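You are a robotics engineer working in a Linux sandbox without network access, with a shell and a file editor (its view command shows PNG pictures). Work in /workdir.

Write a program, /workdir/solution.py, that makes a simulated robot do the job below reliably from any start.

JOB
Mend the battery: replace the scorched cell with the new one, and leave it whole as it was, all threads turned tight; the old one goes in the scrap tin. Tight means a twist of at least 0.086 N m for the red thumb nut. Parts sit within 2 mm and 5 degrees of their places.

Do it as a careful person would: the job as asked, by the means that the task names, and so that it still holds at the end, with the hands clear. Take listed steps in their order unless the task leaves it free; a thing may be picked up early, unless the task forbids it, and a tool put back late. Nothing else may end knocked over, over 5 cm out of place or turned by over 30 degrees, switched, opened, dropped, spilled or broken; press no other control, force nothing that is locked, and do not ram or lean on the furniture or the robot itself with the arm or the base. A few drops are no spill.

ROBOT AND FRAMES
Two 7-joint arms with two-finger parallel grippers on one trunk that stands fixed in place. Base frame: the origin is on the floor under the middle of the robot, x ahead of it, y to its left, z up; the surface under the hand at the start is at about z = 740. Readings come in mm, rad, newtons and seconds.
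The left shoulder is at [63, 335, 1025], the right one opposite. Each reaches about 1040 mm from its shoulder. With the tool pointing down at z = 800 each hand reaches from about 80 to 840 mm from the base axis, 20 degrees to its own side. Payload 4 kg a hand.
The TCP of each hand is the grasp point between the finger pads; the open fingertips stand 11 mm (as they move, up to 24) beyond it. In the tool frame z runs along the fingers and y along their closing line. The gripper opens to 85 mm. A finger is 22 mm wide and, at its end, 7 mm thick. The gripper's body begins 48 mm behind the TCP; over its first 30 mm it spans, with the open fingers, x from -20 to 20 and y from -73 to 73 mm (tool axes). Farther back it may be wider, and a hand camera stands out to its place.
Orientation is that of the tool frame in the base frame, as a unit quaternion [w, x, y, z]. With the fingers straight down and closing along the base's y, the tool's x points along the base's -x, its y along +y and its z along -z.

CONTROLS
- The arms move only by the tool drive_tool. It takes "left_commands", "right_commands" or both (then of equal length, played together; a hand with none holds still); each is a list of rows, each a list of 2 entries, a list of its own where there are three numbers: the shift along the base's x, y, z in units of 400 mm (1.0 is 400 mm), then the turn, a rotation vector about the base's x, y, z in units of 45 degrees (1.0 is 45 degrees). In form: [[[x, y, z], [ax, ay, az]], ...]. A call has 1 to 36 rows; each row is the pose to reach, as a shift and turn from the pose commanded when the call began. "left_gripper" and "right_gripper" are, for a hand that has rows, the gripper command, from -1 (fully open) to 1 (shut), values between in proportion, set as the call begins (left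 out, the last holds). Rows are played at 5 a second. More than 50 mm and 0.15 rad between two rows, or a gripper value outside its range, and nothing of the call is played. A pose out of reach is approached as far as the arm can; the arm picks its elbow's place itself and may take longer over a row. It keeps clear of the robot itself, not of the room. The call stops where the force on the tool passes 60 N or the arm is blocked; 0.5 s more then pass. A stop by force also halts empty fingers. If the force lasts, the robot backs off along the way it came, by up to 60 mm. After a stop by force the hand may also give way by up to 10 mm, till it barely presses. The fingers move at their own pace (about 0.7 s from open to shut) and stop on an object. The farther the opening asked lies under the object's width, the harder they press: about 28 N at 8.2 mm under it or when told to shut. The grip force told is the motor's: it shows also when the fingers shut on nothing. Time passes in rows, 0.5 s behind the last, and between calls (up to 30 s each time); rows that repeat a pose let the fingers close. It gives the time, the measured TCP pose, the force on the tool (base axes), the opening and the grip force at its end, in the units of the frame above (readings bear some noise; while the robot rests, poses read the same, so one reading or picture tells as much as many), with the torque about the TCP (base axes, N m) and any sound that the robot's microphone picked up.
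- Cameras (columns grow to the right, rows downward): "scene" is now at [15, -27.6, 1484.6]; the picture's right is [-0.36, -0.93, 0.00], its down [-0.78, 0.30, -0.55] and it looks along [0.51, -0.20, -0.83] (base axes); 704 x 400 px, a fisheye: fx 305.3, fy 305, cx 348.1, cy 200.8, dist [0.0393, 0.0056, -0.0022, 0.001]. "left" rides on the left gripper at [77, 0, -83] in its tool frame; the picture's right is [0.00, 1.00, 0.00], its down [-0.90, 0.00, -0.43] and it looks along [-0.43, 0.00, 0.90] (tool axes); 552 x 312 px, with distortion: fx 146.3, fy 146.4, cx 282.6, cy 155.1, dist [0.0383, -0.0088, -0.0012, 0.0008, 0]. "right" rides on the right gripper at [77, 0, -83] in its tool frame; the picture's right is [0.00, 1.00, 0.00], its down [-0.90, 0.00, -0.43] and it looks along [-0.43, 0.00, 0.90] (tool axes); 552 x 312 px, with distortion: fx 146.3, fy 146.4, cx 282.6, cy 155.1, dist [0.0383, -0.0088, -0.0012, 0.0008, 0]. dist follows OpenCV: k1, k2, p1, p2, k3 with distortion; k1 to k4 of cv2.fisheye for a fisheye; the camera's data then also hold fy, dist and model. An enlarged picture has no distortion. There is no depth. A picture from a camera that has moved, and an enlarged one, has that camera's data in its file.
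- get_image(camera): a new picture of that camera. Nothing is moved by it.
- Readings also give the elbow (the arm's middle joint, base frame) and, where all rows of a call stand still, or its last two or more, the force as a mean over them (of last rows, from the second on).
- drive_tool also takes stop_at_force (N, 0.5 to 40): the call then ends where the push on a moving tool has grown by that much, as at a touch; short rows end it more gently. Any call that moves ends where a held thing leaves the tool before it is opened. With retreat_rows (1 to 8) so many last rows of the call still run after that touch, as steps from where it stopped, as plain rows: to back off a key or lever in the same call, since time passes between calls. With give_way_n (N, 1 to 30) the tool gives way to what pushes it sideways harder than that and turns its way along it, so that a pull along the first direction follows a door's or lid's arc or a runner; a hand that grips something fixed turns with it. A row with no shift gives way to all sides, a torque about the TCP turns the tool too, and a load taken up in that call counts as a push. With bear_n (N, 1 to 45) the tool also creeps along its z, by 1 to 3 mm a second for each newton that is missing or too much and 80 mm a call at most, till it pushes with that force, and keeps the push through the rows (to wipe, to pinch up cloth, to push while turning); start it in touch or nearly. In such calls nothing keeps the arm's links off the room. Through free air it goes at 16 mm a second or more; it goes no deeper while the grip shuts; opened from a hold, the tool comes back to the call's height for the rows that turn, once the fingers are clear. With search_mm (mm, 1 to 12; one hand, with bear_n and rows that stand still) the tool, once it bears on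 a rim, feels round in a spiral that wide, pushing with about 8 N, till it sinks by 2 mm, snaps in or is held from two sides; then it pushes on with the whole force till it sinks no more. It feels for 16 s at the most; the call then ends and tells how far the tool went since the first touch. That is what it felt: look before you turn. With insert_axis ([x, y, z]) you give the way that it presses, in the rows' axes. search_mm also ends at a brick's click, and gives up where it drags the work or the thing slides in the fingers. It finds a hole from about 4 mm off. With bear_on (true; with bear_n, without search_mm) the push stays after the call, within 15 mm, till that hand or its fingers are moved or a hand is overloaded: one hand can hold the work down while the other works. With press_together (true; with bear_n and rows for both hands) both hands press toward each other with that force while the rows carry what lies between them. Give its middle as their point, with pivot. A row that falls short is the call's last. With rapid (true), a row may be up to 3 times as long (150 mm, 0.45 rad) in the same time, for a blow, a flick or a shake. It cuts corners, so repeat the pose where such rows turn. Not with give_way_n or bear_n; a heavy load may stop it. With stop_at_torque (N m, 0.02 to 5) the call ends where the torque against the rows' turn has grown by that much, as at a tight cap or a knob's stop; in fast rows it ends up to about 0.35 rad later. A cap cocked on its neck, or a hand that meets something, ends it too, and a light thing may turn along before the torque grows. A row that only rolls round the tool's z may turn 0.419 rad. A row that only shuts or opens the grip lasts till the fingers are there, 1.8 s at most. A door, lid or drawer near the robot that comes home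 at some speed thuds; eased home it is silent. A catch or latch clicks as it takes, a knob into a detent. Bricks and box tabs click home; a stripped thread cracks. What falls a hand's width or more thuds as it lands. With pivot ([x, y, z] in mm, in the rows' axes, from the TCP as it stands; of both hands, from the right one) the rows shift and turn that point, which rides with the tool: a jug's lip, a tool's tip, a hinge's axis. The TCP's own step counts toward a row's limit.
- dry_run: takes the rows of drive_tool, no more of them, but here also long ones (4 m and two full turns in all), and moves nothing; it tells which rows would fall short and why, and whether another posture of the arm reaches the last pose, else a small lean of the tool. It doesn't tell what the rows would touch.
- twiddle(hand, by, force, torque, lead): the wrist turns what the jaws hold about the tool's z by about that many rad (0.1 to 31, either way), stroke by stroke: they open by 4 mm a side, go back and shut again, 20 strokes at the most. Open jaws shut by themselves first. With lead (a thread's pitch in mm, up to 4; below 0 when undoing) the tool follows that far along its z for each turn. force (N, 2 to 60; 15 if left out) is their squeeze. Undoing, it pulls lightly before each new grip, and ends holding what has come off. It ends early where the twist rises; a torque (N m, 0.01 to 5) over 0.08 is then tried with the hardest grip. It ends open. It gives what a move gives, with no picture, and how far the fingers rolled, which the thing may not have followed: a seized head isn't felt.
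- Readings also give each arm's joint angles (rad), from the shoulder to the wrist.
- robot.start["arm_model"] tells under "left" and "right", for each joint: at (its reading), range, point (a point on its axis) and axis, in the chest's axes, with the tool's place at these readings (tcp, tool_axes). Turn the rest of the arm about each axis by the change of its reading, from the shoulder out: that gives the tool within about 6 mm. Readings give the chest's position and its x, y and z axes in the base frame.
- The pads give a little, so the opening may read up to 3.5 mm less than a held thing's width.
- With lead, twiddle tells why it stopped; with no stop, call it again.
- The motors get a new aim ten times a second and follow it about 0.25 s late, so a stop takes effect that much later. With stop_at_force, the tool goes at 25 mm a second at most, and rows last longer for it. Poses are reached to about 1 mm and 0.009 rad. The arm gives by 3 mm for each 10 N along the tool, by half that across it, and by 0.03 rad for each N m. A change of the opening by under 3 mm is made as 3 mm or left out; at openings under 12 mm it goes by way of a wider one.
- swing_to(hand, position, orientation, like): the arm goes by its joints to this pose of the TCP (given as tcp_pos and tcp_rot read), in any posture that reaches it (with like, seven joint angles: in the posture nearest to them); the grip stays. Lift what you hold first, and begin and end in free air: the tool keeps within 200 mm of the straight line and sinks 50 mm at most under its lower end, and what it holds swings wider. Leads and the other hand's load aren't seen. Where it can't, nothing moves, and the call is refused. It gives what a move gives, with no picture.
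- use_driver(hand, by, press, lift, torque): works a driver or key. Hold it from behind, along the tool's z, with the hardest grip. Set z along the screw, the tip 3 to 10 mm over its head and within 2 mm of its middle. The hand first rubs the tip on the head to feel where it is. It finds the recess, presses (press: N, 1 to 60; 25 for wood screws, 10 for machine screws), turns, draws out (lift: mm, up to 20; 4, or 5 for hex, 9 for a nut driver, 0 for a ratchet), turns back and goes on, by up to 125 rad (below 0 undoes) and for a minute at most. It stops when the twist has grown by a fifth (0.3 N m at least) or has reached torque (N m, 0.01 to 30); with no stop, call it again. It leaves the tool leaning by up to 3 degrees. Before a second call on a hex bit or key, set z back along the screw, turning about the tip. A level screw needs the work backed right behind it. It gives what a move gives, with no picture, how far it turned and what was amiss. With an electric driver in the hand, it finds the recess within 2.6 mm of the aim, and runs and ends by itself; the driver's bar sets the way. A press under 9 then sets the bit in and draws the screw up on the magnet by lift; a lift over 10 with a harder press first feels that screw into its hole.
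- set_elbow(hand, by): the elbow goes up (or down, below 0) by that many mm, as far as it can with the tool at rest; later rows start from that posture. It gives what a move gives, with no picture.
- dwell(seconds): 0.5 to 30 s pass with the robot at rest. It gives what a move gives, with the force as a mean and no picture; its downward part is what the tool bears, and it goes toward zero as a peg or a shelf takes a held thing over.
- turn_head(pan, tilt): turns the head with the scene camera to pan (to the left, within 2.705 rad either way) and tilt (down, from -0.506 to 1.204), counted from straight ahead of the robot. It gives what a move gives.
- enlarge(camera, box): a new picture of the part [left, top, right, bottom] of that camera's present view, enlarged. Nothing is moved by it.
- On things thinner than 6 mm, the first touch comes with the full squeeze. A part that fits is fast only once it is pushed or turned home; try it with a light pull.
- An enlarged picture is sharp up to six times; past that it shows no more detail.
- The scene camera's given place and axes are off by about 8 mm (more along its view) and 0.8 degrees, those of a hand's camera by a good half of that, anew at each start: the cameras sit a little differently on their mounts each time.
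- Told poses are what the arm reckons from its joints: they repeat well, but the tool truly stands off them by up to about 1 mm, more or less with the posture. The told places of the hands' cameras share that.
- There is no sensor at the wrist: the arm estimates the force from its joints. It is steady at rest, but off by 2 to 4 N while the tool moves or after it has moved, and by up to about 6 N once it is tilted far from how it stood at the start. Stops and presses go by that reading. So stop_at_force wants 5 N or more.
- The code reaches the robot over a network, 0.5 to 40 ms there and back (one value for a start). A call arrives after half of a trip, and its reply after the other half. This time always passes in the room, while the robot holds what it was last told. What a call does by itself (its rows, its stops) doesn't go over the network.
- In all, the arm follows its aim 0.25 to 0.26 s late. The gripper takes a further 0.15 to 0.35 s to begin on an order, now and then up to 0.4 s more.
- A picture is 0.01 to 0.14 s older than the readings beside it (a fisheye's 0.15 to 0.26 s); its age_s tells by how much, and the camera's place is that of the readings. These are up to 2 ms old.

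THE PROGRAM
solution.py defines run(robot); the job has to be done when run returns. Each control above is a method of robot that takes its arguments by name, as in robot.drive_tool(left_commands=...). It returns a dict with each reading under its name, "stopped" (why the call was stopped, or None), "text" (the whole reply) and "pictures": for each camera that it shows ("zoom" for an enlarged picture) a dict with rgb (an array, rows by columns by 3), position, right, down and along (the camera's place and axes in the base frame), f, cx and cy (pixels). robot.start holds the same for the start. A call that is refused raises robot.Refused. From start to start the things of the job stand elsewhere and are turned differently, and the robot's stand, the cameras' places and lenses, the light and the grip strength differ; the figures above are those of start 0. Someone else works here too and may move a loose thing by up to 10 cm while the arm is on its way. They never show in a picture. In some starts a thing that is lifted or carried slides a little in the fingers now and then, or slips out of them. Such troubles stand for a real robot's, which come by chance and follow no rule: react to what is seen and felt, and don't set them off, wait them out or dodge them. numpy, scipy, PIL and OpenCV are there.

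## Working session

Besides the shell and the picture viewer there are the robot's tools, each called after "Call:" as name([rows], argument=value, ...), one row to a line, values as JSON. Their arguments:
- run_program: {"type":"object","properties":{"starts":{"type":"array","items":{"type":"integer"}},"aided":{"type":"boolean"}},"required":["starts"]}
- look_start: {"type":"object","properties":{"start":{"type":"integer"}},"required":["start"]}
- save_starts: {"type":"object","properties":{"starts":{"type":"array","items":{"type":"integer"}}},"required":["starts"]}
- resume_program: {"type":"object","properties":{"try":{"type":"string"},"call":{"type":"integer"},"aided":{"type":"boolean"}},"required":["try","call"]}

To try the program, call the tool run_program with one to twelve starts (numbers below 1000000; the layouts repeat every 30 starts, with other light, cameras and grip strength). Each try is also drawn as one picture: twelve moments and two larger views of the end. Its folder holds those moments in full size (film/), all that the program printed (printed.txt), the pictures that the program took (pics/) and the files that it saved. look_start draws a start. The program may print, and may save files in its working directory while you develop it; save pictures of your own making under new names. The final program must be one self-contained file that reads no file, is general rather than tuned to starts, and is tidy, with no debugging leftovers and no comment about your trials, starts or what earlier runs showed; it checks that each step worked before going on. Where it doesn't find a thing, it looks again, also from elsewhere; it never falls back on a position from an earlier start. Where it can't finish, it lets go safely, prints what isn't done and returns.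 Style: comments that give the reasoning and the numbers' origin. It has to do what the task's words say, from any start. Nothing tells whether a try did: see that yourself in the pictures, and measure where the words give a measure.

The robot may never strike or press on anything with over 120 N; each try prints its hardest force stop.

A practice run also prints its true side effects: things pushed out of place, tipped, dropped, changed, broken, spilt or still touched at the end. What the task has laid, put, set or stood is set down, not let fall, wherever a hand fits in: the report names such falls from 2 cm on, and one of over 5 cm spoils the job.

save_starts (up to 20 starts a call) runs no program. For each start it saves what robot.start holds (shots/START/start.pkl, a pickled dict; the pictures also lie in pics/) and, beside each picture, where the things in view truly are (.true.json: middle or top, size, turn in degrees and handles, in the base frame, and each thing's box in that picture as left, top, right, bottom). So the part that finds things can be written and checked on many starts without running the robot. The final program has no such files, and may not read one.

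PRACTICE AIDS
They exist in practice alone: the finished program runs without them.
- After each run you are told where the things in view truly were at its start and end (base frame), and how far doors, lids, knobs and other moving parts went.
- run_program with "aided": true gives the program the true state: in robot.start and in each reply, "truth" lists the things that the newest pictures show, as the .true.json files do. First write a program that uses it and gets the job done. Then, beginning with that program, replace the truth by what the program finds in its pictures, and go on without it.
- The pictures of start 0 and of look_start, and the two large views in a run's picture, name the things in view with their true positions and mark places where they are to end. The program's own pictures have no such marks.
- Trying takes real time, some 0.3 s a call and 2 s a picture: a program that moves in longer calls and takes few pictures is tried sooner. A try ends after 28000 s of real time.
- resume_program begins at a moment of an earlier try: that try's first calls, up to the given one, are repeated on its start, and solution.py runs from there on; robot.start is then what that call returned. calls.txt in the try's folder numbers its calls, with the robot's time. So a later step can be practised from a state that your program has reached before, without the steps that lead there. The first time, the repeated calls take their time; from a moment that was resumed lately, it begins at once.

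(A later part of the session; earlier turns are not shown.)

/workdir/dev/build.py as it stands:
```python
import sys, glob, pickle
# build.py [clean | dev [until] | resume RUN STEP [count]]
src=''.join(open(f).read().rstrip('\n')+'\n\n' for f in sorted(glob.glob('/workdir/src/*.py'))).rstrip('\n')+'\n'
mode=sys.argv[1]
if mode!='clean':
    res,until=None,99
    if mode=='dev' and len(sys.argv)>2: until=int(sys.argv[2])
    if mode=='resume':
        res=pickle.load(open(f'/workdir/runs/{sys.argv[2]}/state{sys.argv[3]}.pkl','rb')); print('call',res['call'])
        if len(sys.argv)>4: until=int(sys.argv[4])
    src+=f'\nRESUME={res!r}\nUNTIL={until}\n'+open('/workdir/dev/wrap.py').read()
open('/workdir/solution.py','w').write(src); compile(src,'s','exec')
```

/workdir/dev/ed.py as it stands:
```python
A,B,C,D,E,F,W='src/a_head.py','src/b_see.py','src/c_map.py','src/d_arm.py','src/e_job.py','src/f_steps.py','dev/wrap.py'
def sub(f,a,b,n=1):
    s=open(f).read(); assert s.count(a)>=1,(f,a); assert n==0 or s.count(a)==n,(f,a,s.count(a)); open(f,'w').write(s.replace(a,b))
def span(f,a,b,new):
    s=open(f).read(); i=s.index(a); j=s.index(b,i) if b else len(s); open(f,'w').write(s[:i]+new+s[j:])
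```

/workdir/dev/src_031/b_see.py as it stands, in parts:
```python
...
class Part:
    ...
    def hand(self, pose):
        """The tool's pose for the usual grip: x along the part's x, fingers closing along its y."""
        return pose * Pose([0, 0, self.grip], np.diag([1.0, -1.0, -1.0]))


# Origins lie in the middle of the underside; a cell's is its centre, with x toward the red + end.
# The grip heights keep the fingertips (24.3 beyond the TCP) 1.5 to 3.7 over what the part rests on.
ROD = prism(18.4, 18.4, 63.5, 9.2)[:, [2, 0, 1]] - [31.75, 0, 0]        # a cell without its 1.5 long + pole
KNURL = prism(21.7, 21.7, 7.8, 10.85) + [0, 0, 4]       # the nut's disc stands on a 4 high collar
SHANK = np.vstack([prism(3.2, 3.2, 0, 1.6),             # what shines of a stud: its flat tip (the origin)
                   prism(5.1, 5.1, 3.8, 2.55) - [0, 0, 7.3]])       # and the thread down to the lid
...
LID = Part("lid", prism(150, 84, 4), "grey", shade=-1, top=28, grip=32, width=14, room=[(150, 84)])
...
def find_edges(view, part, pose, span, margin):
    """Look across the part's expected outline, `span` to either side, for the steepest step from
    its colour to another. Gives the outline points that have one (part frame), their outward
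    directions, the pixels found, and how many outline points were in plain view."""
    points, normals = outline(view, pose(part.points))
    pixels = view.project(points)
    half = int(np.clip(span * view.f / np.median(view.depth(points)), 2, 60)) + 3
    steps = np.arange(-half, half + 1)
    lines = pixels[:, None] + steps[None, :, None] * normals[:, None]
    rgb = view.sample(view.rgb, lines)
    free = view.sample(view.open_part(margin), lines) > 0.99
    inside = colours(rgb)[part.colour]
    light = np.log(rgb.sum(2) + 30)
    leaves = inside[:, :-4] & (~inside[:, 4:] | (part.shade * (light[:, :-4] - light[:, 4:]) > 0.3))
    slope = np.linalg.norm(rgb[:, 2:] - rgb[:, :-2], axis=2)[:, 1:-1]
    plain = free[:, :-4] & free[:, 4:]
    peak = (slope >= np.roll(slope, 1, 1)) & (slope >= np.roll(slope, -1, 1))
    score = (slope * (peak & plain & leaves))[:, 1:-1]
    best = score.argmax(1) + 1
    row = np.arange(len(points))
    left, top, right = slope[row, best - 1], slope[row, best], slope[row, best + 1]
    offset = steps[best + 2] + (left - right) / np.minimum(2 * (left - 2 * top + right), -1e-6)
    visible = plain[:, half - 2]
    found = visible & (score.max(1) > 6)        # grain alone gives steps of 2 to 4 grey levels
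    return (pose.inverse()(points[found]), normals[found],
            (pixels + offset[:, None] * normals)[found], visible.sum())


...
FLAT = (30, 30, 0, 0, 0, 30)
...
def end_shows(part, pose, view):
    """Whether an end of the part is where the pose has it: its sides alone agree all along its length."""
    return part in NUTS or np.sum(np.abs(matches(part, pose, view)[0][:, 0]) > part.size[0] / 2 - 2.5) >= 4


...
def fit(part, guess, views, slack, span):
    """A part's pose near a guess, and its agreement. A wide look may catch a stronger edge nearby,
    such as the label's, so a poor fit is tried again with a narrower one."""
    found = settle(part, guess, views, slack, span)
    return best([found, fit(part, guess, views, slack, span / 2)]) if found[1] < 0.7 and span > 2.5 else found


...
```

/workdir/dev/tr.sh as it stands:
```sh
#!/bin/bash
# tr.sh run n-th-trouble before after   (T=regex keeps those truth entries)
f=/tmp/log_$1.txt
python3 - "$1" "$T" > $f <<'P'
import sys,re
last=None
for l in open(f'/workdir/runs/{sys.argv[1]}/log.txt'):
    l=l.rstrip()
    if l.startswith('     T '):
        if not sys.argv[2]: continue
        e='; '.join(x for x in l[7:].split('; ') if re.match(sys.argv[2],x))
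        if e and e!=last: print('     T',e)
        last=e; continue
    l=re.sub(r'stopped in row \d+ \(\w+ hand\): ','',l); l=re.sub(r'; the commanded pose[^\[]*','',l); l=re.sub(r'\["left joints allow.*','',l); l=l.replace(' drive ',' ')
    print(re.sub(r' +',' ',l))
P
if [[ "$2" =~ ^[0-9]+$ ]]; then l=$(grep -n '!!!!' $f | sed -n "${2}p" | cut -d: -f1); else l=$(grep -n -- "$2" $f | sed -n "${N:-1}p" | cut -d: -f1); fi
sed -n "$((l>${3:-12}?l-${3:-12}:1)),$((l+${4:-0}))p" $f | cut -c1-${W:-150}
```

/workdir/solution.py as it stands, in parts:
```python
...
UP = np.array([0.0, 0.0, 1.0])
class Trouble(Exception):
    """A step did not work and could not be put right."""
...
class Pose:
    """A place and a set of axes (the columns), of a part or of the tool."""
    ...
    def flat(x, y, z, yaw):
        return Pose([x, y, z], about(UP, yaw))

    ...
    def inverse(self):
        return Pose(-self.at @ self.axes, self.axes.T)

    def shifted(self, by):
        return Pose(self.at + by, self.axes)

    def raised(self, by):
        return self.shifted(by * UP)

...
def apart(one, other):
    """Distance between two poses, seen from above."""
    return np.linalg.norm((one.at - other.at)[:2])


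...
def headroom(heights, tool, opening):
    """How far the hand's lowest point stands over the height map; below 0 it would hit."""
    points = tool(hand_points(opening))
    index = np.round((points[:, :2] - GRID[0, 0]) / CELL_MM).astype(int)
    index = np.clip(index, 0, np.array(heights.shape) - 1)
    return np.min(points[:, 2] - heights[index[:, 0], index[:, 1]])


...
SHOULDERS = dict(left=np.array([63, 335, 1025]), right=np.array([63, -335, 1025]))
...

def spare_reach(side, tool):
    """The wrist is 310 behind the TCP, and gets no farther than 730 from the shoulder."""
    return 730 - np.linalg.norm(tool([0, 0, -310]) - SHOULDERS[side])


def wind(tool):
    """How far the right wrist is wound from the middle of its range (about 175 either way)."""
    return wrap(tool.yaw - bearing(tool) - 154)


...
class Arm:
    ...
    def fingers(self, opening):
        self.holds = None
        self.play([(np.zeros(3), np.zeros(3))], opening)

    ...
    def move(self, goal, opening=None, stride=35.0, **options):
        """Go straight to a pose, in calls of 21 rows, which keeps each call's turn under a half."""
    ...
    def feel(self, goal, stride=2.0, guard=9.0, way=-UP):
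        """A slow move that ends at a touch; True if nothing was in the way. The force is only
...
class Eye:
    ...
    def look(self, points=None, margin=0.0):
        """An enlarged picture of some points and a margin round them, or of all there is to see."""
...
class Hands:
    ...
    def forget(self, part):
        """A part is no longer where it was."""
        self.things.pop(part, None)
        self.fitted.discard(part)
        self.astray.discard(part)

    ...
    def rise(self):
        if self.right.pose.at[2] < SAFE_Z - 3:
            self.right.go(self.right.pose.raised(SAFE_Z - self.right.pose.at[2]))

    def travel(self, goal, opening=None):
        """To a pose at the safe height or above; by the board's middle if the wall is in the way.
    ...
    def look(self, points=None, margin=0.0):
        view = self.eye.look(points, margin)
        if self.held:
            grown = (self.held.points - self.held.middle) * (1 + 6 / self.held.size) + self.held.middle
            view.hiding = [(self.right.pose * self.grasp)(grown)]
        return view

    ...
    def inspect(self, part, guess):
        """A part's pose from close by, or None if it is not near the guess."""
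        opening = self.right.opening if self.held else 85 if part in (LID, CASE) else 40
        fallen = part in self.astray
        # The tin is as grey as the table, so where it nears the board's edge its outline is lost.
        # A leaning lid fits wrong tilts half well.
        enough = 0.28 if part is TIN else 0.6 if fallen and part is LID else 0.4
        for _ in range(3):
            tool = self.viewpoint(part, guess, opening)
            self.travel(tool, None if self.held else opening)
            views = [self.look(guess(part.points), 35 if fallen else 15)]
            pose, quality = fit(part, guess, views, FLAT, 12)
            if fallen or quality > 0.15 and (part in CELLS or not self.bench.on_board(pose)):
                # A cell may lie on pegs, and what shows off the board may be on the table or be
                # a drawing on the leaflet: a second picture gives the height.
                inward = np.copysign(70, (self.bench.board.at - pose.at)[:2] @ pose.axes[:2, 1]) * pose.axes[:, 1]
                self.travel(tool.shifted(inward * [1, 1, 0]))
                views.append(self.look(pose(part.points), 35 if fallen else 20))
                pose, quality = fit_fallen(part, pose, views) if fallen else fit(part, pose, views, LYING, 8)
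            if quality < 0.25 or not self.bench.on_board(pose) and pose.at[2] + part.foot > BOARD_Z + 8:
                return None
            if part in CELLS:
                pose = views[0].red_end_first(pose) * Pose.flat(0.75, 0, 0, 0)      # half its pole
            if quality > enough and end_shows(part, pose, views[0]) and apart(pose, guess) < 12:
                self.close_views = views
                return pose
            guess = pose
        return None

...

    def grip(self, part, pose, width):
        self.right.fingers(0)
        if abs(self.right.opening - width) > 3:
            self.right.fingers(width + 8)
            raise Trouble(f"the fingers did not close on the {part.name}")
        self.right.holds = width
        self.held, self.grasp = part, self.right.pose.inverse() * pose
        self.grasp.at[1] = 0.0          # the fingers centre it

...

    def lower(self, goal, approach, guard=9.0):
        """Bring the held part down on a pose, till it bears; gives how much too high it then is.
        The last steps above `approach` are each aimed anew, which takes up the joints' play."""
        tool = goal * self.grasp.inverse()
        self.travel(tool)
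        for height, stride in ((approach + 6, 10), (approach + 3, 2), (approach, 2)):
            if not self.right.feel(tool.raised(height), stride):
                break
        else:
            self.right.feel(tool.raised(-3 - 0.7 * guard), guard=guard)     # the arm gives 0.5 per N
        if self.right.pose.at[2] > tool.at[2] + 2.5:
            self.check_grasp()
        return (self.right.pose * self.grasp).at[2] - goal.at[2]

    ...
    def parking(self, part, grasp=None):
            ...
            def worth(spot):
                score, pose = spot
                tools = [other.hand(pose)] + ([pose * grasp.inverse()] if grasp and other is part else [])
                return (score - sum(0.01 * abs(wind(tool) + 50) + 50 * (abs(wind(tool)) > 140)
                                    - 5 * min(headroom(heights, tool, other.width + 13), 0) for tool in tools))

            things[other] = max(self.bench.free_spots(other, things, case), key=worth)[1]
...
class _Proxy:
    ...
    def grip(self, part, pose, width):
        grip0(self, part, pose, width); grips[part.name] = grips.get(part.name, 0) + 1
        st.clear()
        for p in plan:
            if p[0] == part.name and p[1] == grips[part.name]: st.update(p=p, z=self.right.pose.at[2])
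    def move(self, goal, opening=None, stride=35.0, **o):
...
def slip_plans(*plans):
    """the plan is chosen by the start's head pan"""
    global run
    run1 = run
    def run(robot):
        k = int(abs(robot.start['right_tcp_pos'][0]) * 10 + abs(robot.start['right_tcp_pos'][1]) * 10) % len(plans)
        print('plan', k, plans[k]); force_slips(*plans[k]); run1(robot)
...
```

```bash
cd /workdir && grep -n '!!!!\|####' runs/031_start99/log.txt | cut -c1-200 | head -30; T=lid dev/tr.sh 031_start99 '####' 3 40
```

```text
536:#### FORCED SLIP 245
541:!!!! TROUBLE 247 lower it slipped out of the fingers (forced)
692:#### FORCED SLIP 307
697:!!!! TROUBLE 309 pick it slipped out of the fingers (forced)
958:!!!! TROUBLE 416 pick the lid is no longer where it was seen
983:!!!! TROUBLE 426 pick the lid is no longer where it was seen
1008:!!!! TROUBLE 436 pick the lid is no longer where it was seen
1033:!!!! TROUBLE 446 pick the lid is no longer where it was seen
1068:#### FORCED SLIP 460
1073:!!!! TROUBLE 462 find it slipped out of the fingers (forced)
1182:!!!! TROUBLE 515 find the right hand did not arrive: it is held up or out of reach
1492:!!!! TROUBLE 669 find the lid was not found
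1578:!!!! TROUBLE 711 find the right hand did not arrive: it is held up or out of reach
1694:!!!! TROUBLE 768 find the right hand did not arrive: it is held up or out of reach
2016:!!!! TROUBLE 928 find the lid was not found
 > lower 394.0 -586.0 750.0 y174.7 t0.0
     T lid 414 -500 839 y-125 t0
 245 422s r 414.2 -499.0 856.4 y54.6 t0.4 w14.0 F [-0.4 0.7 0. ] j7 -96 ey -399
#### FORCED SLIP 245
     T lid 410 -497 805 y-127 t10
 246 423s r 414.2 -499.0 856.4 y54.6 t0.4 w18.0 F [-0.5 0.8 0.5] j7 -96 ey -399
 247 424s r 414.2 -499.0 856.4 y54.6 t0.4 w0.0 F [-0.5 0.7 0.5] j7 -96 ey -399
!!!! TROUBLE 247 lower it slipped out of the fingers (forced)
 > note_fall
 > survey
 248 427s r 515.8 -374.0 1019.4 y90.2 t0.1 w85.2 F [-0.7 0.5 -0.3] j7 -85 ey -354
 250 428s r 515.3 -514.8 1020.5 y90.0 t0.0 w85.2 F [-0.3 1.1 -0.4] j7 -68 ey -405
 fit board [249, 251] 475.2 -474.1 750.0 y-0.9 t0.0 d [ 0.5 -1.7 0. ] q0.73
 > find lid
 252 430s r 414.3 -499.4 855.7 y54.4 t0.1 w85.2 F [-0.1 1.5 0.2] j7 -95 ey -400
 fit lid [253] 413.4 -499.0 786.0 y-127.4 t0.0 d [ 0.3 -0.8 0. ] q0.80
 254 432s r 470.1 -541.9 855.7 y54.5 t0.1 w85.2 F [-0.7 1.5 0.6] j7 -93 ey -423
 fit lid [253, 255] 412.1 -498.0 790.9 y-127.3 t10.8 fallen q0.86
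 < find 412.1 -498.0 790.9 y-127.3 t10.8
 > pick lid 412.1 -498.0 790.9 y-127.3 t10.8
 256 434s r 402.3 -489.9 857.0 y53.0 t10.6 w27.2 F [ 0.3 0.6 -0.9] j7 -100 ey -372
 257 436s r 406.1 -493.6 831.7 y52.6 t10.8 w27.2 F [-0.2 1.4 0.6] j7 -100 ey -380 g9.0
 258 438s r 407.3 -493.8 822.2 y52.5 t10.7 w27.2 F [-1.2 1.3 0.5] j7 -99 ey -384 g9.0
 fit lid [259] 412.2 -497.6 790.9 y-126.9 t10.8 d [-0.4 -0.2 0. ] q0.97
 260 439s r 407.2 -493.8 822.3 y52.6 t10.8 w14.0 F [-1.3 1.4 0.6] j7 -99 ey -384
     T lid 410 -497 828 y-127 t10
 261 442s r 407.5 -493.6 845.8 y52.6 t10.8 w14.0 F [-1.3 2. -1.5] j7 -100 ey -374
     T lid 410 -497 839 y-128 t10
 262 443s r 407.2 -493.8 857.2 y52.6 t10.9 w14.0 F [-0.6 1.6 -1.3] j7 -100 ey -370
 PROBE lid 0.97 True [-0.4 -0.2 0. ]
 > parking lid 0.1 0.0 32.1 y179.9 t0.3
 < parking 388.0 -624.0 750.0 y-170.3 t0.0
 > put_down 388.0 -624.0 750.0 y-170.3 t0.0
 > lower 388.0 -624.0 750.0 y-170.3 t0.0
     T lid 388 -626 837 y-170 t0
 263 446s r 388.1 -624.3 855.6 y9.8 t0.3 w14.0 F [ 0.1 1.3 -0.1] j7 -114 ey -439
     T lid 388 -625 775 y-171 t1
 264 449s r 388.6 -624.0 793.4 y9.4 t0.5 w14.0 F [-0.5 1.3 0.7] j7 -112 ey -464 g9.0
     T lid 388 -625 774 y-171 t1
 265 450s r 388.4 -623.8 791.9 y9.4 t0.5 w14.0 F [-0.5 1.4 0.4] j7 -112 ey -464 g9.0
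     T lid 388 -625 769 y-170 t0
 266 451s r 387.9 -623.9 787.3 y9.9 t0.0 w14.0 F [-0.8 1.3 -0.4] j7 -111 ey -467 g9.0
     T lid 388 -625 764 y-170 t0
 267 453s r 388.6 -623.4 782.1 y9.5 t0.3 w14.0 F [-1. 1.4 0.9] j7 -111 ey -470 g9.0 STOP force
```

```bash
cd /workdir && python3 - <<'EOF'
import re,glob,numpy as np
res=[]
for f in sorted(glob.glob('runs/0[23]*/log.txt')):
    best=(999,); step=''
    for l in open(f):
        if l.startswith('===='): step=l.split('attempt')[0][5:]
        m=re.match(r' *(\d+) \d+s r \w+ (\S+) (\S+) (\S+) y(\S+) t(\S+)',l)
        if m and float(m.group(6))<2:
            p=np.array([float(m.group(i)) for i in (2,3,4)])+[0,0,310]
            d=np.linalg.norm(p-[63,-335,1025])
            if d<best[0]: best=(round(d),m.group(1),step,p-[0,0,310])
    res.append((best,f.split('/')[1]))
for b,f in sorted(res,key=lambda r:r[0][0])[:14]: print(f,b)
EOF
```

```text
031_start99 (229, '556', '9 put on the lid ', array([ 222.5, -418.7,  855.8]))
026_start53 (250, '272', '4 take off the lid ', array([ 269.5, -344.2,  856.5]))
031_start97 (253, '230', '3 take off the right nut ', array([ 292.2, -422.2,  775.2]))
030_start86 (260, '228', '3 take off the right nut ', array([ 315.8, -351.7,  775. ]))
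031_start91 (263, '381', '8 put on the clamp bar ', array([ 307.6, -409.4,  775.7]))
020_start7 (267, '421', '8 put on the lid ', array([ 262.7, -442.4,  855.4]))
022_start1 (268, '254', '4 take off the clamp bar ', array([ 321.9, -365. ,  776.4]))
029_start7 (270, '309', '4 take off the lid ', array([ 322.2, -296.3,  781.9]))
027_start25 (271, '325', '3 take off the right nut ', array([ 322.1, -388.2,  775.8]))
029_start2 (275, '268', '5 take off the clamp bar ', array([ 324. , -394. ,  777.2]))
029_start4 (275, '347', '4 take off the lid ', array([ 323.8, -392.9,  781.6]))
030_start62 (275, '381', '8 put on the clamp bar ', array([ 324. , -395.4,  776.2]))
030_start64 (276, '291', '4 take off the lid ', array([ 324.9, -391.6,  781.7]))
031_start92 (278, '227', '3 take off the right nut ', array([ 330.1, -385.2,  775.7]))
```

```bash
cd /workdir && python3 - <<'EOF'
exec(open('dev/ed.py').read())
sub(B,"""    leaves = inside[:, :-4] & (~inside[:, 4:] | (part.shade * (light[:, :-4] - light[:, 4:]) > 0.3))
""","""    darker = part.shade * (light[:, :-4] - light[:, 4:]) > 0.15       # as the lid is against the shaded table
    leaves = inside[:, :-4] & (~inside[:, 4:] | darker)
""".replace("darker","shaded").replace("# as the lid is against the shaded table","# the lid against the table in shadow"))
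sub(B,"""        return pose * Pose([0, 0, self.grip], np.diag([1.0, -1.0, -1.0]))
""","""        return pose * Pose([0, 0, self.grip], np.diag([1.0, -1.0, -1.0]))

    def levelled(self, pose):
        \"\"\"How a leaning part will hang once upright fingers have shut on it; the hand has no room to
        lean with it. On a leaning lid the fingertips, 14 from its middle, stay clear of the raised side.\"\"\"
        hold, higher = 0.7 * self.top, 14 * np.radians(pose.tilt) * (self is LID)
        return Pose.flat(*pose([0, 0, hold]) + (higher - hold) * UP, pose.yaw)
""")
span(D,'def spare_reach','def wind','''def spare_reach(side, tool):
    """The wrist is 310 behind the TCP, and stays between 245 and 730 from the shoulder."""
    away = np.linalg.norm(tool([0, 0, -310]) - SHOULDERS[side])
    return min(730 - away, away - 245)


''')
sub(E,"""                inward = np.copysign(70, (self.bench.board.at - pose.at)[:2] @ pose.axes[:2, 1]) * pose.axes[:, 1]
                self.travel(tool.shifted(inward * [1, 1, 0]))
""","""                sides = [tool.shifted(by * pose.axes[:, 1] * [1, 1, 0]) for by in (-70, 70)]
                self.travel(min(sides, key=lambda side: (spare_reach("right", side) < 0, apart(side, self.bench.board))))
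""")
span(E,'    def grip(self','    def lower','''    def grip(self, part, pose, width, askew=0.0):
        """Shut the fingers on a part. One that leans is wider between them, by up to `askew`."""
        self.right.fingers(0)
        if not -3 < self.right.opening - width < 3 + askew:
            self.right.fingers(width + 8 + askew)
            raise Trouble(f"the fingers did not close on the {part.name}")
        self.right.holds = width
        self.held, self.grasp = part, self.right.pose.inverse() * pose
        self.grasp.at[1] = 0.0          # the fingers centre it

    def reach_down(self, tool, opening):
        self.travel(tool, opening)
        if not (self.right.feel(tool.raised(10), stride=10) and self.right.feel(tool)):
            if self.right.pose.at[2] > tool.at[2] + 3:
                raise Trouble("something is in the fingers' way")

    def pick(self, part, pose, tool=None, width=None):
        level, askew = (pose, 0) if part in CELLS else (part.levelled(pose), 16 * np.radians(pose.tilt))
        tool, width = tool or part.hand(level), width or part.width
        self.reach_down(tool, width + askew / 2 + (8.5 if part in CELLS else 13))
        if part in self.things and self.attempt < 2:        # a loose part may have been moved since it was found
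            view = self.look(pose(part.points), 10)
            seen, quality = fit(part, pose, [view], FLAT, 4)
            if quality < 0.3 or apart(seen, pose) > 5 or (width == part.width and not end_shows(part, seen, view)):
                raise Trouble(f"the {part.name} is no longer where it was seen")
        self.grip(part, level, width, askew)
        self.forget(part)
        self.right.move(self.right.pose.raised(24), stride=2.5)     # slowly off studs and out of clips
        self.rise()

''')
sub(E,"""                                    - 5 * min(headroom(heights, tool, other.width + 13), 0) for tool in tools))
""","""                                    - 5 * min(headroom(heights, tool, other.width + 13), spare_reach("right", tool) - 10, 0)
                                    for tool in tools))
""")
sub(W,"def grip(self, part, pose, width):\n        grip0(self, part, pose, width)","def grip(self, part, pose, width, *a):\n        grip0(self, part, pose, width, *a)")
EOF
grep -n "shaded" src/b_see.py; tail -12 solution.py; grep -h '^plan' runs/031*/printed.txt; ls runs | grep 031
```

```text
136:    shaded = part.shade * (light[:, :-4] - light[:, 4:]) > 0.15       # the lid against the table in shadow
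137:    leaves = inside[:, :-4] & (~inside[:, 4:] | shaded)
    Hands.grip, Arm.move = grip, move

def slip_plans(*plans):
    """the plan is chosen by the start's head pan"""
    global run
    run1 = run
    def run(robot):
        k = int(abs(robot.start['right_tcp_pos'][0]) * 10 + abs(robot.start['right_tcp_pos'][1]) * 10) % len(plans)
        print('plan', k, plans[k]); force_slips(*plans[k]); run1(robot)
slip_plans([('lid',1,'carry',.3),('scorched cell',1,'lift',70),('lid',3,'carry',.5)],
           [('lid',1,'lift',38),('new cell',1,'lift',70),('lid',3,'carry',.8)],
           [('lid',1,'carry',.6),('clamp bar',1,'lift',50),('scorched cell',1,'lift',55),('lid',3,'carry',.25)])
plan 2 [('lid', 1, 'carry', 0.6), ('clamp bar', 1, 'lift', 50), ('scorched cell', 1, 'lift', 55), ('lid', 3, 'carry', 0.25)]
plan 1 [('lid', 1, 'lift', 38), ('new cell', 1, 'lift', 70), ('lid', 3, 'carry', 0.8)]
plan 0 [('lid', 1, 'carry', 0.3), ('scorched cell', 1, 'lift', 70), ('lid', 3, 'carry', 0.5)]
plan 1 [('lid', 1, 'lift', 38), ('new cell', 1, 'lift', 70), ('lid', 3, 'carry', 0.8)]
plan 0 [('lid', 1, 'carry', 0.3), ('scorched cell', 1, 'lift', 70), ('lid', 3, 'carry', 0.5)]
plan 1 [('lid', 1, 'lift', 38), ('new cell', 1, 'lift', 70), ('lid', 3, 'carry', 0.8)]
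plan 2 [('lid', 1, 'carry', 0.6), ('clamp bar', 1, 'lift', 50), ('scorched cell', 1, 'lift', 55), ('lid', 3, 'carry', 0.25)]
plan 0 [('lid', 1, 'carry', 0.3), ('scorched cell', 1, 'lift', 70), ('lid', 3, 'carry', 0.5)]
031_start104
031_start115
031_start118
031_start91
031_start92
031_start93
031_start97
031_start99
```

```bash
cd /workdir && python3 dev/build.py dev && cat >> solution.py <<'EOF'
slip_plans([('lid',1,'carry',.3),('lid',3,'carry',.5)],
           [('lid',1,'lift',38),('lid',3,'carry',.8)],
           [('lid',1,'carry',.6),('clamp bar',1,'lift',50),('lid',3,'carry',.25)])
EOF
```

```text
(no output)
```

Call:
run_program(starts=[118,91,97,104,99,71], aided=true)

```text
start 118: the program ran to its end; ended at 1191 s after 614 calls; force stops 0; side effects: none; picture: runs/032_start118/film.png
truly, at the start (base frame, mm): battery case middle [425.0, -537.0, 772.0], turned -98.0 degrees; battery case lid middle [425.0, -537.0, 797.0], turned -98.0 degrees; cell middle [376.0, -397.0, 759.0], turned -51.0 degrees; red thumb nut middle [433.0, -475.0, 793.0], turned -98.0 degrees; red thumb nut middle [416.0, -598.0, 793.0], turned -98.0 degrees; scrap tin top [537.0, -481.0, 754.0], turned 100.0 degrees; label middle [475.0, -240.0, 816.0], turned -90.0 degrees; scrap tin middle [537.0, -481.0, 761.0], turned 100.0 degrees; green kit board middle [435.0, -514.0, 748.0], turned -84.0 degrees; mailer right back ear middle [462.0, -110.0, 741.0], turned to 0.0 degrees (shut 90.0, open 0.0); mailer back wall middle [463.0, 0.0, 741.0], turned to -0.0 degrees (shut 90.0, open 0.0); mailer right outer wall middle [375.0, -120.0, 741.0], turned to -0.0 degrees (shut 90.0, open 0.0); mailer right lid wing middle [550.0, -100.0, 741.0],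 turned to 0.0 degrees (shut 90.0, open 0.0); mailer right wall top middle [375.0, -155.0, 741.0], turned to 0.0 degrees (shut 90.0, open 0.0); label feeder middle [536.0, -240.0, 777.0], turned -90.0 degrees; mailer middle [375.0, 0.0, 741.0], turned -90.0 degrees
truly, at the end (base frame, mm): battery case middle [418.0, -536.0, 772.0], turned -114.0 degrees; battery case lid middle [419.0, -536.0, 797.0], turned -115.0 degrees; cell middle [418.0, -536.0, 765.0], turned -114.0 degrees; red thumb nut middle [444.0, -480.0, 793.0], turned 149.0 degrees; red thumb nut middle [393.0, -593.0, 793.0], turned 138.0 degrees; scorched cell middle [533.0, -482.0, 763.0], turned -170.0 degrees; scrap tin top [536.0, -481.0, 754.0], turned 101.0 degrees; green kit board middle [435.0, -514.0, 748.0], turned -84.0 degrees; scrap tin middle [536.0, -481.0, 761.0], turned 101.0 degrees; mailer left outer wall middle [375.0, 120.0, 741.0], turned to -0.0 degrees (shut 90.0, open 0.0); mailer left wall top middle [375.0, 155.0, 741.0], turned to 0.0 degrees (shut 90.0, open 0.0); mailer left front ear middle [288.0, 110.0, 741.0], turned to -0.0 degrees (shut 90.0, open 0.0); mailer left back ear middle [462.0, 110.0, 741.0], turned to 0.0 degrees (shut 90.0, open 0.0); mailer left inner wall middle [375.0, 189.0, 741.0], turned to 0.0 degrees (shut 90.0, open 0.0); mailer middle [375.0, 0.0, 741.0], turned -90.0 degrees; mailer front wall middle [287.0, 0.0, 741.0], turned to 0.0 degrees (shut 90.0, open 0.0)
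truly, parts that move: mailer right back ear turns from 90 (shut) to 0 (open) degrees: 0 at the start, 0 to 0 on the way, 0 at the end; mailer back wall turns from 90 (shut) to 0 (open) degrees: -0 at the start, -0 to -0 on the way, -0 at the end; mailer right outer wall turns from 90 (shut) to 0 (open) degrees: -0 at the start, -0 to -0 on the way, -0 at the end; mailer right lid wing turns from 90 (shut) to 0 (open) degrees: 0 at the start, 0 to 0 on the way, 0 at the end; mailer right wall top turns from 90 (shut) to 0 (open) degrees: 0 at the start, 0 to 0 on the way, 0 at the end; mailer left outer wall turns from 90 (shut) to 0 (open) degrees: -0 at the start, -0 to -0 on the way, -0 at the end; mailer left wall top turns from 90 (shut) to 0 (open) degrees: 0 at the start, 0 to 0 on the way, 0 at the end; mailer left front ear turns from 90 (shut) to 0 (open) degrees: -0 at the start, -0 to -0 on the way, -0 at the end
plan 0 [('lid', 1, 'carry', 0.3), ('lid', 3, 'carry', 0.5)]
take off the lid: it slipped out of the fingers (forced)
put on the lid: it slipped out of the fingers (forced)
The battery is mended.

start 91: the program ran to its end; ended at 1207 s after 619 calls; force stops 0; side effects: none; picture: runs/032_start91/film.png
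truly, at the start (base frame, mm): battery case middle [404.0, -343.0, 772.0], turned -77.0 degrees; battery case lid middle [404.0, -343.0, 797.0], turned -77.0 degrees; cell middle [545.0, -385.0, 759.0], turned -144.0 degrees; red thumb nut middle [390.0, -283.0, 793.0], turned -77.0 degrees; red thumb nut middle [417.0, -404.0, 793.0], turned -77.0 degrees; scrap tin top [389.0, -548.0, 754.0], turned -42.0 degrees; label middle [475.0, -140.0, 816.0], turned -90.0 degrees; scrap tin middle [389.0, -548.0, 761.0], turned -42.0 degrees; mailer right wall top middle [375.0, -55.0, 741.0], turned to 0.0 degrees (shut 90.0, open 0.0); mailer right outer wall middle [375.0, -20.0, 741.0], turned to -0.0 degrees (shut 90.0, open 0.0); mailer right inner wall middle [375.0, -89.0, 741.0], turned to 0.0 degrees (shut 90.0, open 0.0); mailer right front ear middle [288.0, -10.0, 741.0], turned to -0.0 degrees (shut 90.0, open 0.0); mailer right back ear middle [462.0, -10.0, 741.0], turned to 0.0 degrees (shut 90.0, open 0.0); microcontroller middle [375.0, -162.0, 748.0], turned -4.0 degrees; label feeder middle [536.0, -140.0, 777.0], turned -90.0 degrees; green kit board middle [424.0, -421.0, 748.0], turned -102.0 degrees
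truly, at the end (base frame, mm): battery case middle [397.0, -343.0, 772.0], turned -77.0 degrees; battery case lid middle [397.0, -343.0, 797.0], turned -78.0 degrees; cell middle [397.0, -343.0, 765.0], turned -77.0 degrees; red thumb nut middle [383.0, -283.0, 793.0], turned -169.0 degrees; red thumb nut middle [410.0, -404.0, 793.0], turned -139.0 degrees; scorched cell middle [387.0, -550.0, 763.0], turned -132.0 degrees; scrap tin top [389.0, -548.0, 754.0], turned -42.0 degrees; green kit board middle [424.0, -421.0, 748.0], turned -102.0 degrees; scrap tin middle [389.0, -548.0, 761.0], turned -42.0 degrees; mailer middle [375.0, 100.0, 741.0], turned -90.0 degrees; mailer front wall middle [287.0, 100.0, 741.0], turned to 0.0 degrees (shut 90.0, open 0.0); mailer back wall middle [463.0, 100.0, 741.0], turned to -0.0 degrees (shut 90.0, open 0.0); mailer left outer wall middle [375.0, 220.0, 741.0], turned to -0.0 degrees (shut 90.0, open 0.0); mailer right outer wall middle [375.0, -20.0, 741.0], turned to -0.0 degrees (shut 90.0, open 0.0); mailer left front ear middle [288.0, 210.0, 741.0], turned to -0.0 degrees (shut 90.0, open 0.0); mailer right front ear middle [288.0, -10.0, 741.0], turned to -0.0 degrees (shut 90.0, open 0.0)
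truly, parts that move: mailer right wall top turns from 90 (shut) to 0 (open) degrees: 0 at the start, 0 to 0 on the way, 0 at the end; mailer right outer wall turns from 90 (shut) to 0 (open) degrees: -0 at the start, -0 to -0 on the way, -0 at the end; mailer right inner wall turns from 90 (shut) to 0 (open) degrees: 0 at the start, 0 to 0 on the way, 0 at the end; mailer right front ear turns from 90 (shut) to 0 (open) degrees: -0 at the start, -0 to -0 on the way, -0 at the end; mailer right back ear turns from 90 (shut) to 0 (open) degrees: 0 at the start, 0 to 0 on the way, 0 at the end; mailer front wall turns from 90 (shut) to 0 (open) degrees: 0 at the start, 0 to 0 on the way, 0 at the end; mailer back wall turns from 90 (shut) to 0 (open) degrees: -0 at the start, -0 to -0 on the way, -0 at the end; mailer left outer wall turns from 90 (shut) to 0 (open) degrees: -0 at the start, -0 to -0 on the way, -0 at the end
plan 1 [('lid', 1, 'lift', 38), ('lid', 3, 'carry', 0.8)]
take off the lid: it slipped out of the fingers (forced)
put on the lid: it slipped out of the fingers (forced)
The battery is mended.

start 97: the program ran to its end; ended at 1283 s after 671 calls; force stops 0; side effects: none; picture: runs/032_start97/film.png
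truly, at the start (base frame, mm): battery case middle [370.0, -423.0, 772.0], turned -76.0 degrees; battery case lid middle [370.0, -423.0, 797.0], turned -76.0 degrees; cell middle [491.0, -317.0, 759.0], turned -84.0 degrees; red thumb nut middle [355.0, -363.0, 793.0], turned -76.0 degrees; red thumb nut middle [385.0, -483.0, 793.0], turned -76.0 degrees; scrap tin top [492.0, -441.0, 754.0], turned -90.0 degrees; label middle [475.0, -140.0, 816.0], turned -90.0 degrees; label feeder middle [536.0, -140.0, 777.0], turned -90.0 degrees; scrap tin middle [492.0, -441.0, 761.0], turned -90.0 degrees; mailer right lid wing middle [550.0, 0.0, 741.0], turned to 0.0 degrees (shut 90.0, open 0.0); mailer right back ear middle [462.0, -10.0, 741.0], turned to 0.0 degrees (shut 90.0, open 0.0); mailer lid middle [549.0, 100.0, 741.0], turned to -0.0 degrees (shut 90.0, open 0.0); green kit board middle [406.0, -416.0, 748.0], turned -84.0 degrees; mailer back wall middle [463.0, 100.0, 741.0], turned to -0.0 degrees (shut 90.0, open 0.0); mailer leaflet middle [786.0, 100.0, 873.0], turned -90.0 degrees; battery leaflet middle [731.0, -438.0, 873.0], turned -82.0 degrees
truly, at the end (base frame, mm): battery case middle [372.0, -411.0, 772.0], turned -83.0 degrees; battery case lid middle [372.0, -411.0, 797.0], turned -83.0 degrees; cell middle [372.0, -411.0, 765.0], turned -83.0 degrees; red thumb nut middle [364.0, -349.0, 793.0], turned -161.0 degrees; red thumb nut middle [379.0, -472.0, 793.0], turned 154.0 degrees; scorched cell middle [486.0, -441.0, 763.0], turned -179.0 degrees; scrap tin top [486.0, -441.0, 754.0], turned -89.0 degrees; green kit board middle [406.0, -416.0, 748.0], turned -84.0 degrees; scrap tin middle [486.0, -441.0, 761.0], turned -89.0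 degrees; mailer middle [375.0, 100.0, 741.0], turned -90.0 degrees; mailer front wall middle [287.0, 100.0, 741.0], turned to 0.0 degrees (shut 90.0, open 0.0); mailer back wall middle [463.0, 100.0, 741.0], turned to -0.0 degrees (shut 90.0, open 0.0); mailer right outer wall middle [375.0, -20.0, 741.0], turned to -0.0 degrees (shut 90.0, open 0.0); mailer left outer wall middle [375.0, 220.0, 741.0], turned to -0.0 degrees (shut 90.0, open 0.0); mailer right front ear middle [288.0, -10.0, 741.0], turned to -0.0 degrees (shut 90.0, open 0.0); mailer left front ear middle [288.0, 210.0, 741.0], turned to -0.0 degrees (shut 90.0, open 0.0)
truly, parts that move: mailer right lid wing turns from 90 (shut) to 0 (open) degrees: 0 at the start, 0 to 0 on the way, 0 at the end; mailer right back ear turns from 90 (shut) to 0 (open) degrees: 0 at the start, 0 to 0 on the way, 0 at the end; mailer lid turns from 90 (shut) to 0 (open) degrees: -0 at the start, -0 to -0 on the way, -0 at the end; mailer back wall turns from 90 (shut) to 0 (open) degrees: -0 at the start, -0 to -0 on the way, -0 at the end; mailer front wall turns from 90 (shut) to 0 (open) degrees: 0 at the start, 0 to 0 on the way, 0 at the end; mailer left outer wall turns from 90 (shut) to 0 (open) degrees: -0 at the start, -0 to -0 on the way, -0 at the end; mailer right outer wall turns from 90 (shut) to 0 (open) degrees: -0 at the start, -0 to -0 on the way, -0 at the end; mailer left front ear turns from 90 (shut) to 0 (open) degrees: -0 at the start, -0 to -0 on the way, -0 at the end
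plan 2 [('lid', 1, 'carry', 0.6), ('clamp bar', 1, 'lift', 50), ('lid', 3, 'carry', 0.25)]
take off the lid: it slipped out of the fingers (forced)
take off the clamp bar: it slipped out of the fingers (forced)
fit the new cell: the new cell is no longer where it was seen
put on the lid: it slipped out of the fingers (forced)
The battery is mended.

start 104: the program ran to its end; ended at 1241 s after 626 calls; force stops 0; side effects: none; picture: runs/032_start104/film.png
truly, at the start (base frame, mm): battery case middle [443.0, -512.0, 772.0], turned -72.0 degrees; battery case lid middle [443.0, -512.0, 797.0], turned -72.0 degrees; cell middle [488.0, -325.0, 759.0], turned 8.0 degrees; red thumb nut middle [424.0, -453.0, 793.0], turned -72.0 degrees; red thumb nut middle [463.0, -571.0, 793.0], turned -72.0 degrees; scrap tin top [583.0, -484.0, 754.0], turned -175.0 degrees; mailer right front ear middle [338.0, -60.0, 741.0], turned to -0.0 degrees (shut 90.0, open 0.0); mailer right outer wall middle [425.0, -70.0, 741.0], turned to -0.0 degrees (shut 90.0, open 0.0); mailer front wall middle [337.0, 50.0, 741.0], turned to 0.0 degrees (shut 90.0, open 0.0); mailer middle [425.0, 50.0, 741.0], turned -90.0 degrees; mailer right wall top middle [425.0, -105.0, 741.0], turned to 0.0 degrees (shut 90.0, open 0.0); label middle [525.0, -190.0, 816.0], turned -90.0 degrees; mailer right inner wall middle [425.0, -139.0, 741.0], turned to 0.0 degrees (shut 90.0, open 0.0); mailer right back ear middle [512.0, -60.0, 741.0], turned to 0.0 degrees (shut 90.0, open 0.0); mailer back wall middle [513.0, 50.0, 741.0], turned to -0.0 degrees (shut 90.0, open 0.0); mailer left front ear middle [338.0, 160.0, 741.0], turned to -0.0 degrees (shut 90.0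, open 0.0)
truly, at the end (base frame, mm): battery case middle [452.0, -505.0, 772.0], turned -94.0 degrees; battery case lid middle [453.0, -505.0, 797.0], turned -94.0 degrees; cell middle [452.0, -505.0, 765.0], turned -94.0 degrees; red thumb nut middle [457.0, -443.0, 793.0], turned 137.0 degrees; red thumb nut middle [448.0, -567.0, 793.0], turned 147.0 degrees; scorched cell middle [584.0, -493.0, 763.0], turned -85.0 degrees; scrap tin top [583.0, -484.0, 754.0], turned -175.0 degrees; green kit board middle [505.0, -479.0, 748.0], turned -88.0 degrees; scrap tin middle [583.0, -484.0, 761.0], turned -175.0 degrees; mailer front wall middle [337.0, 50.0, 741.0], turned to 0.0 degrees (shut 90.0, open 0.0); mailer left front ear middle [338.0, 160.0, 741.0], turned to -0.0 degrees (shut 90.0, open 0.0); mailer middle [425.0, 50.0, 741.0], turned -90.0 degrees; mailer left outer wall middle [425.0, 170.0, 741.0], turned to -0.0 degrees (shut 90.0, open 0.0); mailer left wall top middle [425.0, 205.0, 741.0], turned to 0.0 degrees (shut 90.0, open 0.0); mailer back wall middle [513.0, 50.0, 741.0], turned to -0.0 degrees (shut 90.0, open 0.0); mailer left inner wall middle [425.0, 239.0, 741.0], turned to 0.0 degrees (shut 90.0, open 0.0)
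truly, parts that move: mailer right front ear turns from 90 (shut) to 0 (open) degrees: -0 at the start, -0 to -0 on the way, -0 at the end; mailer right outer wall turns from 90 (shut) to 0 (open) degrees: -0 at the start, -0 to -0 on the way, -0 at the end; mailer front wall turns from 90 (shut) to 0 (open) degrees: 0 at the start, 0 to 0 on the way, 0 at the end; mailer right wall top turns from 90 (shut) to 0 (open) degrees: 0 at the start, 0 to 0 on the way, 0 at the end; mailer right inner wall turns from 90 (shut) to 0 (open) degrees: 0 at the start, 0 to 0 on the way, 0 at the end; mailer right back ear turns from 90 (shut) to 0 (open) degrees: 0 at the start, 0 to 0 on the way, 0 at the end; mailer back wall turns from 90 (shut) to 0 (open) degrees: -0 at the start, -0 to -0 on the way, -0 at the end; mailer left front ear turns from 90 (shut) to 0 (open) degrees: -0 at the start, -0 to -0 on the way, -0 at the end
plan 2 [('lid', 1, 'carry', 0.6), ('clamp bar', 1, 'lift', 50), ('lid', 3, 'carry', 0.25)]
take off the lid: it slipped out of the fingers (forced)
take off the clamp bar: it slipped out of the fingers (forced)
put on the lid: it slipped out of the fingers (forced)
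The battery is mended.

start 99: the program ran to its end; ended at 1283 s after 652 calls; force stops 0; side effects: none; picture: runs/032_start99/film.png
truly, at the start (base frame, mm): battery case middle [430.0, -461.0, 772.0], turned -96.0 degrees; battery case lid middle [430.0, -461.0, 797.0], turned -96.0 degrees; cell middle [497.0, -616.0, 759.0], turned 179.0 degrees; red thumb nut middle [436.0, -399.0, 793.0], turned -96.0 degrees; red thumb nut middle [423.0, -523.0, 793.0], turned -96.0 degrees; scrap tin top [588.0, -524.0, 754.0], turned -140.0 degrees; green kit board middle [474.0, -474.0, 748.0], turned -91.0 degrees; label middle [525.0, -190.0, 816.0], turned -90.0 degrees; mailer right outer wall middle [425.0, -70.0, 741.0], turned to -0.0 degrees (shut 90.0, open 0.0); mailer right wall top middle [425.0, -105.0, 741.0], turned to 0.0 degrees (shut 90.0, open 0.0); scrap tin middle [588.0, -524.0, 761.0], turned -140.0 degrees; mailer right back ear middle [512.0, -60.0, 741.0], turned to 0.0 degrees (shut 90.0, open 0.0); mailer right inner wall middle [425.0, -139.0, 741.0], turned to 0.0 degrees (shut 90.0, open 0.0); label feeder middle [586.0, -190.0, 777.0], turned -90.0 degrees; mailer right front ear middle [338.0, -60.0, 741.0], turned to -0.0 degrees (shut 90.0, open 0.0); microcontroller middle [425.0, -212.0, 748.0], turned -4.0 degrees
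truly, at the end (base frame, mm): battery case middle [433.0, -453.0, 772.0], turned -99.0 degrees; battery case lid middle [433.0, -453.0, 797.0], turned -99.0 degrees; cell middle [433.0, -453.0, 765.0], turned -99.0 degrees; red thumb nut middle [443.0, -391.0, 793.0], turned 167.0 degrees; red thumb nut middle [423.0, -514.0, 793.0], turned 175.0 degrees; scorched cell middle [587.0, -523.0, 763.0], turned -51.0 degrees; scrap tin top [587.0, -523.0, 754.0], turned -141.0 degrees; green kit board middle [474.0, -474.0, 748.0], turned -91.0 degrees; scrap tin middle [587.0, -523.0, 761.0], turned -141.0 degrees; mailer front wall middle [337.0, 50.0, 741.0], turned to 0.0 degrees (shut 90.0, open 0.0); mailer middle [425.0, 50.0, 741.0], turned -90.0 degrees; mailer left front ear middle [338.0, 160.0, 741.0], turned to -0.0 degrees (shut 90.0, open 0.0); mailer left outer wall middle [425.0, 170.0, 741.0], turned to -0.0 degrees (shut 90.0, open 0.0); mailer left wall top middle [425.0, 205.0, 741.0], turned to 0.0 degrees (shut 90.0, open 0.0); mailer back wall middle [513.0, 50.0, 741.0], turned to -0.0 degrees (shut 90.0, open 0.0); mailer left inner wall middle [425.0, 239.0, 741.0], turned to 0.0 degrees (shut 90.0, open 0.0)
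truly, parts that move: mailer right outer wall turns from 90 (shut) to 0 (open) degrees: -0 at the start, -0 to -0 on the way, -0 at the end; mailer right wall top turns from 90 (shut) to 0 (open) degrees: 0 at the start, 0 to 0 on the way, 0 at the end; mailer right back ear turns from 90 (shut) to 0 (open) degrees: 0 at the start, 0 to 0 on the way, 0 at the end; mailer right inner wall turns from 90 (shut) to 0 (open) degrees: 0 at the start, 0 to 0 on the way, 0 at the end; mailer right front ear turns from 90 (shut) to 0 (open) degrees: -0 at the start, -0 to -0 on the way, -0 at the end; mailer front wall turns from 90 (shut) to 0 (open) degrees: 0 at the start, 0 to 0 on the way, 0 at the end; mailer left front ear turns from 90 (shut) to 0 (open) degrees: -0 at the start, -0 to -0 on the way, -0 at the end; mailer left outer wall turns from 90 (shut) to 0 (open) degrees: -0 at the start, -0 to -0 on the way, -0 at the end
plan 0 [('lid', 1, 'carry', 0.3), ('lid', 3, 'carry', 0.5)]
take off the lid: it slipped out of the fingers (forced)
put on the lid: it slipped out of the fingers (forced)
The battery is mended.

start 71: the program ran to its end; ended at 1179 s after 596 calls; force stops 0; side effects: none; picture: runs/032_start71/film.png
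truly, at the start (base frame, mm): battery case middle [435.0, -574.0, 772.0], turned -79.0 degrees; battery case lid middle [435.0, -574.0, 797.0], turned -79.0 degrees; cell middle [462.0, -439.0, 759.0], turned 126.0 degrees; red thumb nut middle [423.0, -513.0, 793.0], turned -79.0 degrees; red thumb nut middle [446.0, -635.0, 793.0], turned -79.0 degrees; scrap tin top [561.0, -603.0, 754.0], turned -174.0 degrees; label middle [525.0, -240.0, 816.0], turned -90.0 degrees; mailer right back ear middle [512.0, -110.0, 741.0], turned to 0.0 degrees (shut 90.0, open 0.0); mailer right lid wing middle [600.0, -100.0, 741.0], turned to 0.0 degrees (shut 90.0, open 0.0); label feeder middle [586.0, -240.0, 777.0], turned -90.0 degrees; mailer back wall middle [513.0, 0.0, 741.0], turned to -0.0 degrees (shut 90.0, open 0.0); mailer lid middle [599.0, 0.0, 741.0], turned to -0.0 degrees (shut 90.0, open 0.0); mailer right outer wall middle [425.0, -120.0, 741.0], turned to -0.0 degrees (shut 90.0, open 0.0); mailer right wall top middle [425.0, -155.0, 741.0], turned to 0.0 degrees (shut 90.0, open 0.0); mailer middle [425.0, 0.0, 741.0], turned -90.0 degrees; mailer right inner wall middle [425.0, -189.0, 741.0], turned to 0.0 degrees (shut 90.0, open 0.0)
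truly, at the end (base frame, mm): battery case middle [439.0, -580.0, 772.0], turned -81.0 degrees; battery case lid middle [439.0, -581.0, 797.0], turned -81.0 degrees; cell middle [439.0, -580.0, 765.0], turned -81.0 degrees; red thumb nut middle [429.0, -519.0, 793.0], turned 148.0 degrees; red thumb nut middle [449.0, -641.0, 793.0], turned 165.0 degrees; scorched cell middle [562.0, -603.0, 763.0], turned -84.0 degrees; scrap tin top [562.0, -603.0, 754.0], turned -174.0 degrees; green kit board middle [472.0, -519.0, 748.0], turned -95.0 degrees; scrap tin middle [562.0, -603.0, 761.0], turned -174.0 degrees; mailer left front ear middle [338.0, 110.0, 741.0], turned to -0.0 degrees (shut 90.0, open 0.0); mailer left outer wall middle [425.0, 120.0, 741.0], turned to -0.0 degrees (shut 90.0, open 0.0); mailer left wall top middle [425.0, 155.0, 741.0], turned to 0.0 degrees (shut 90.0, open 0.0); mailer left inner wall middle [425.0, 189.0, 741.0], turned to 0.0 degrees (shut 90.0, open 0.0); mailer front wall middle [337.0, 0.0, 741.0], turned to 0.0 degrees (shut 90.0, open 0.0); mailer middle [425.0, 0.0, 741.0], turned -90.0 degrees; mailer left back ear middle [512.0, 110.0, 741.0], turned to 0.0 degrees (shut 90.0, open 0.0)
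truly, parts that move: mailer right back ear turns from 90 (shut) to 0 (open) degrees: 0 at the start, 0 to 0 on the way, 0 at the end; mailer right lid wing turns from 90 (shut) to 0 (open) degrees: 0 at the start, 0 to 0 on the way, 0 at the end; mailer back wall turns from 90 (shut) to 0 (open) degrees: -0 at the start, -0 to -0 on the way, -0 at the end; mailer lid turns from 90 (shut) to 0 (open) degrees: -0 at the start, -0 to -0 on the way, -0 at the end; mailer right outer wall turns from 90 (shut) to 0 (open) degrees: -0 at the start, -0 to -0 on the way, -0 at the end; mailer right wall top turns from 90 (shut) to 0 (open) degrees: 0 at the start, 0 to 0 on the way, 0 at the end; mailer right inner wall turns from 90 (shut) to 0 (open) degrees: 0 at the start, 0 to 0 on the way, 0 at the end; mailer left front ear turns from 90 (shut) to 0 (open) degrees: -0 at the start, -0 to -0 on the way, -0 at the end
plan 1 [('lid', 1, 'lift', 38), ('lid', 3, 'carry', 0.8)]
take off the lid: it slipped out of the fingers (forced)
put on the lid: it slipped out of the fingers (forced)
The battery is mended.
```

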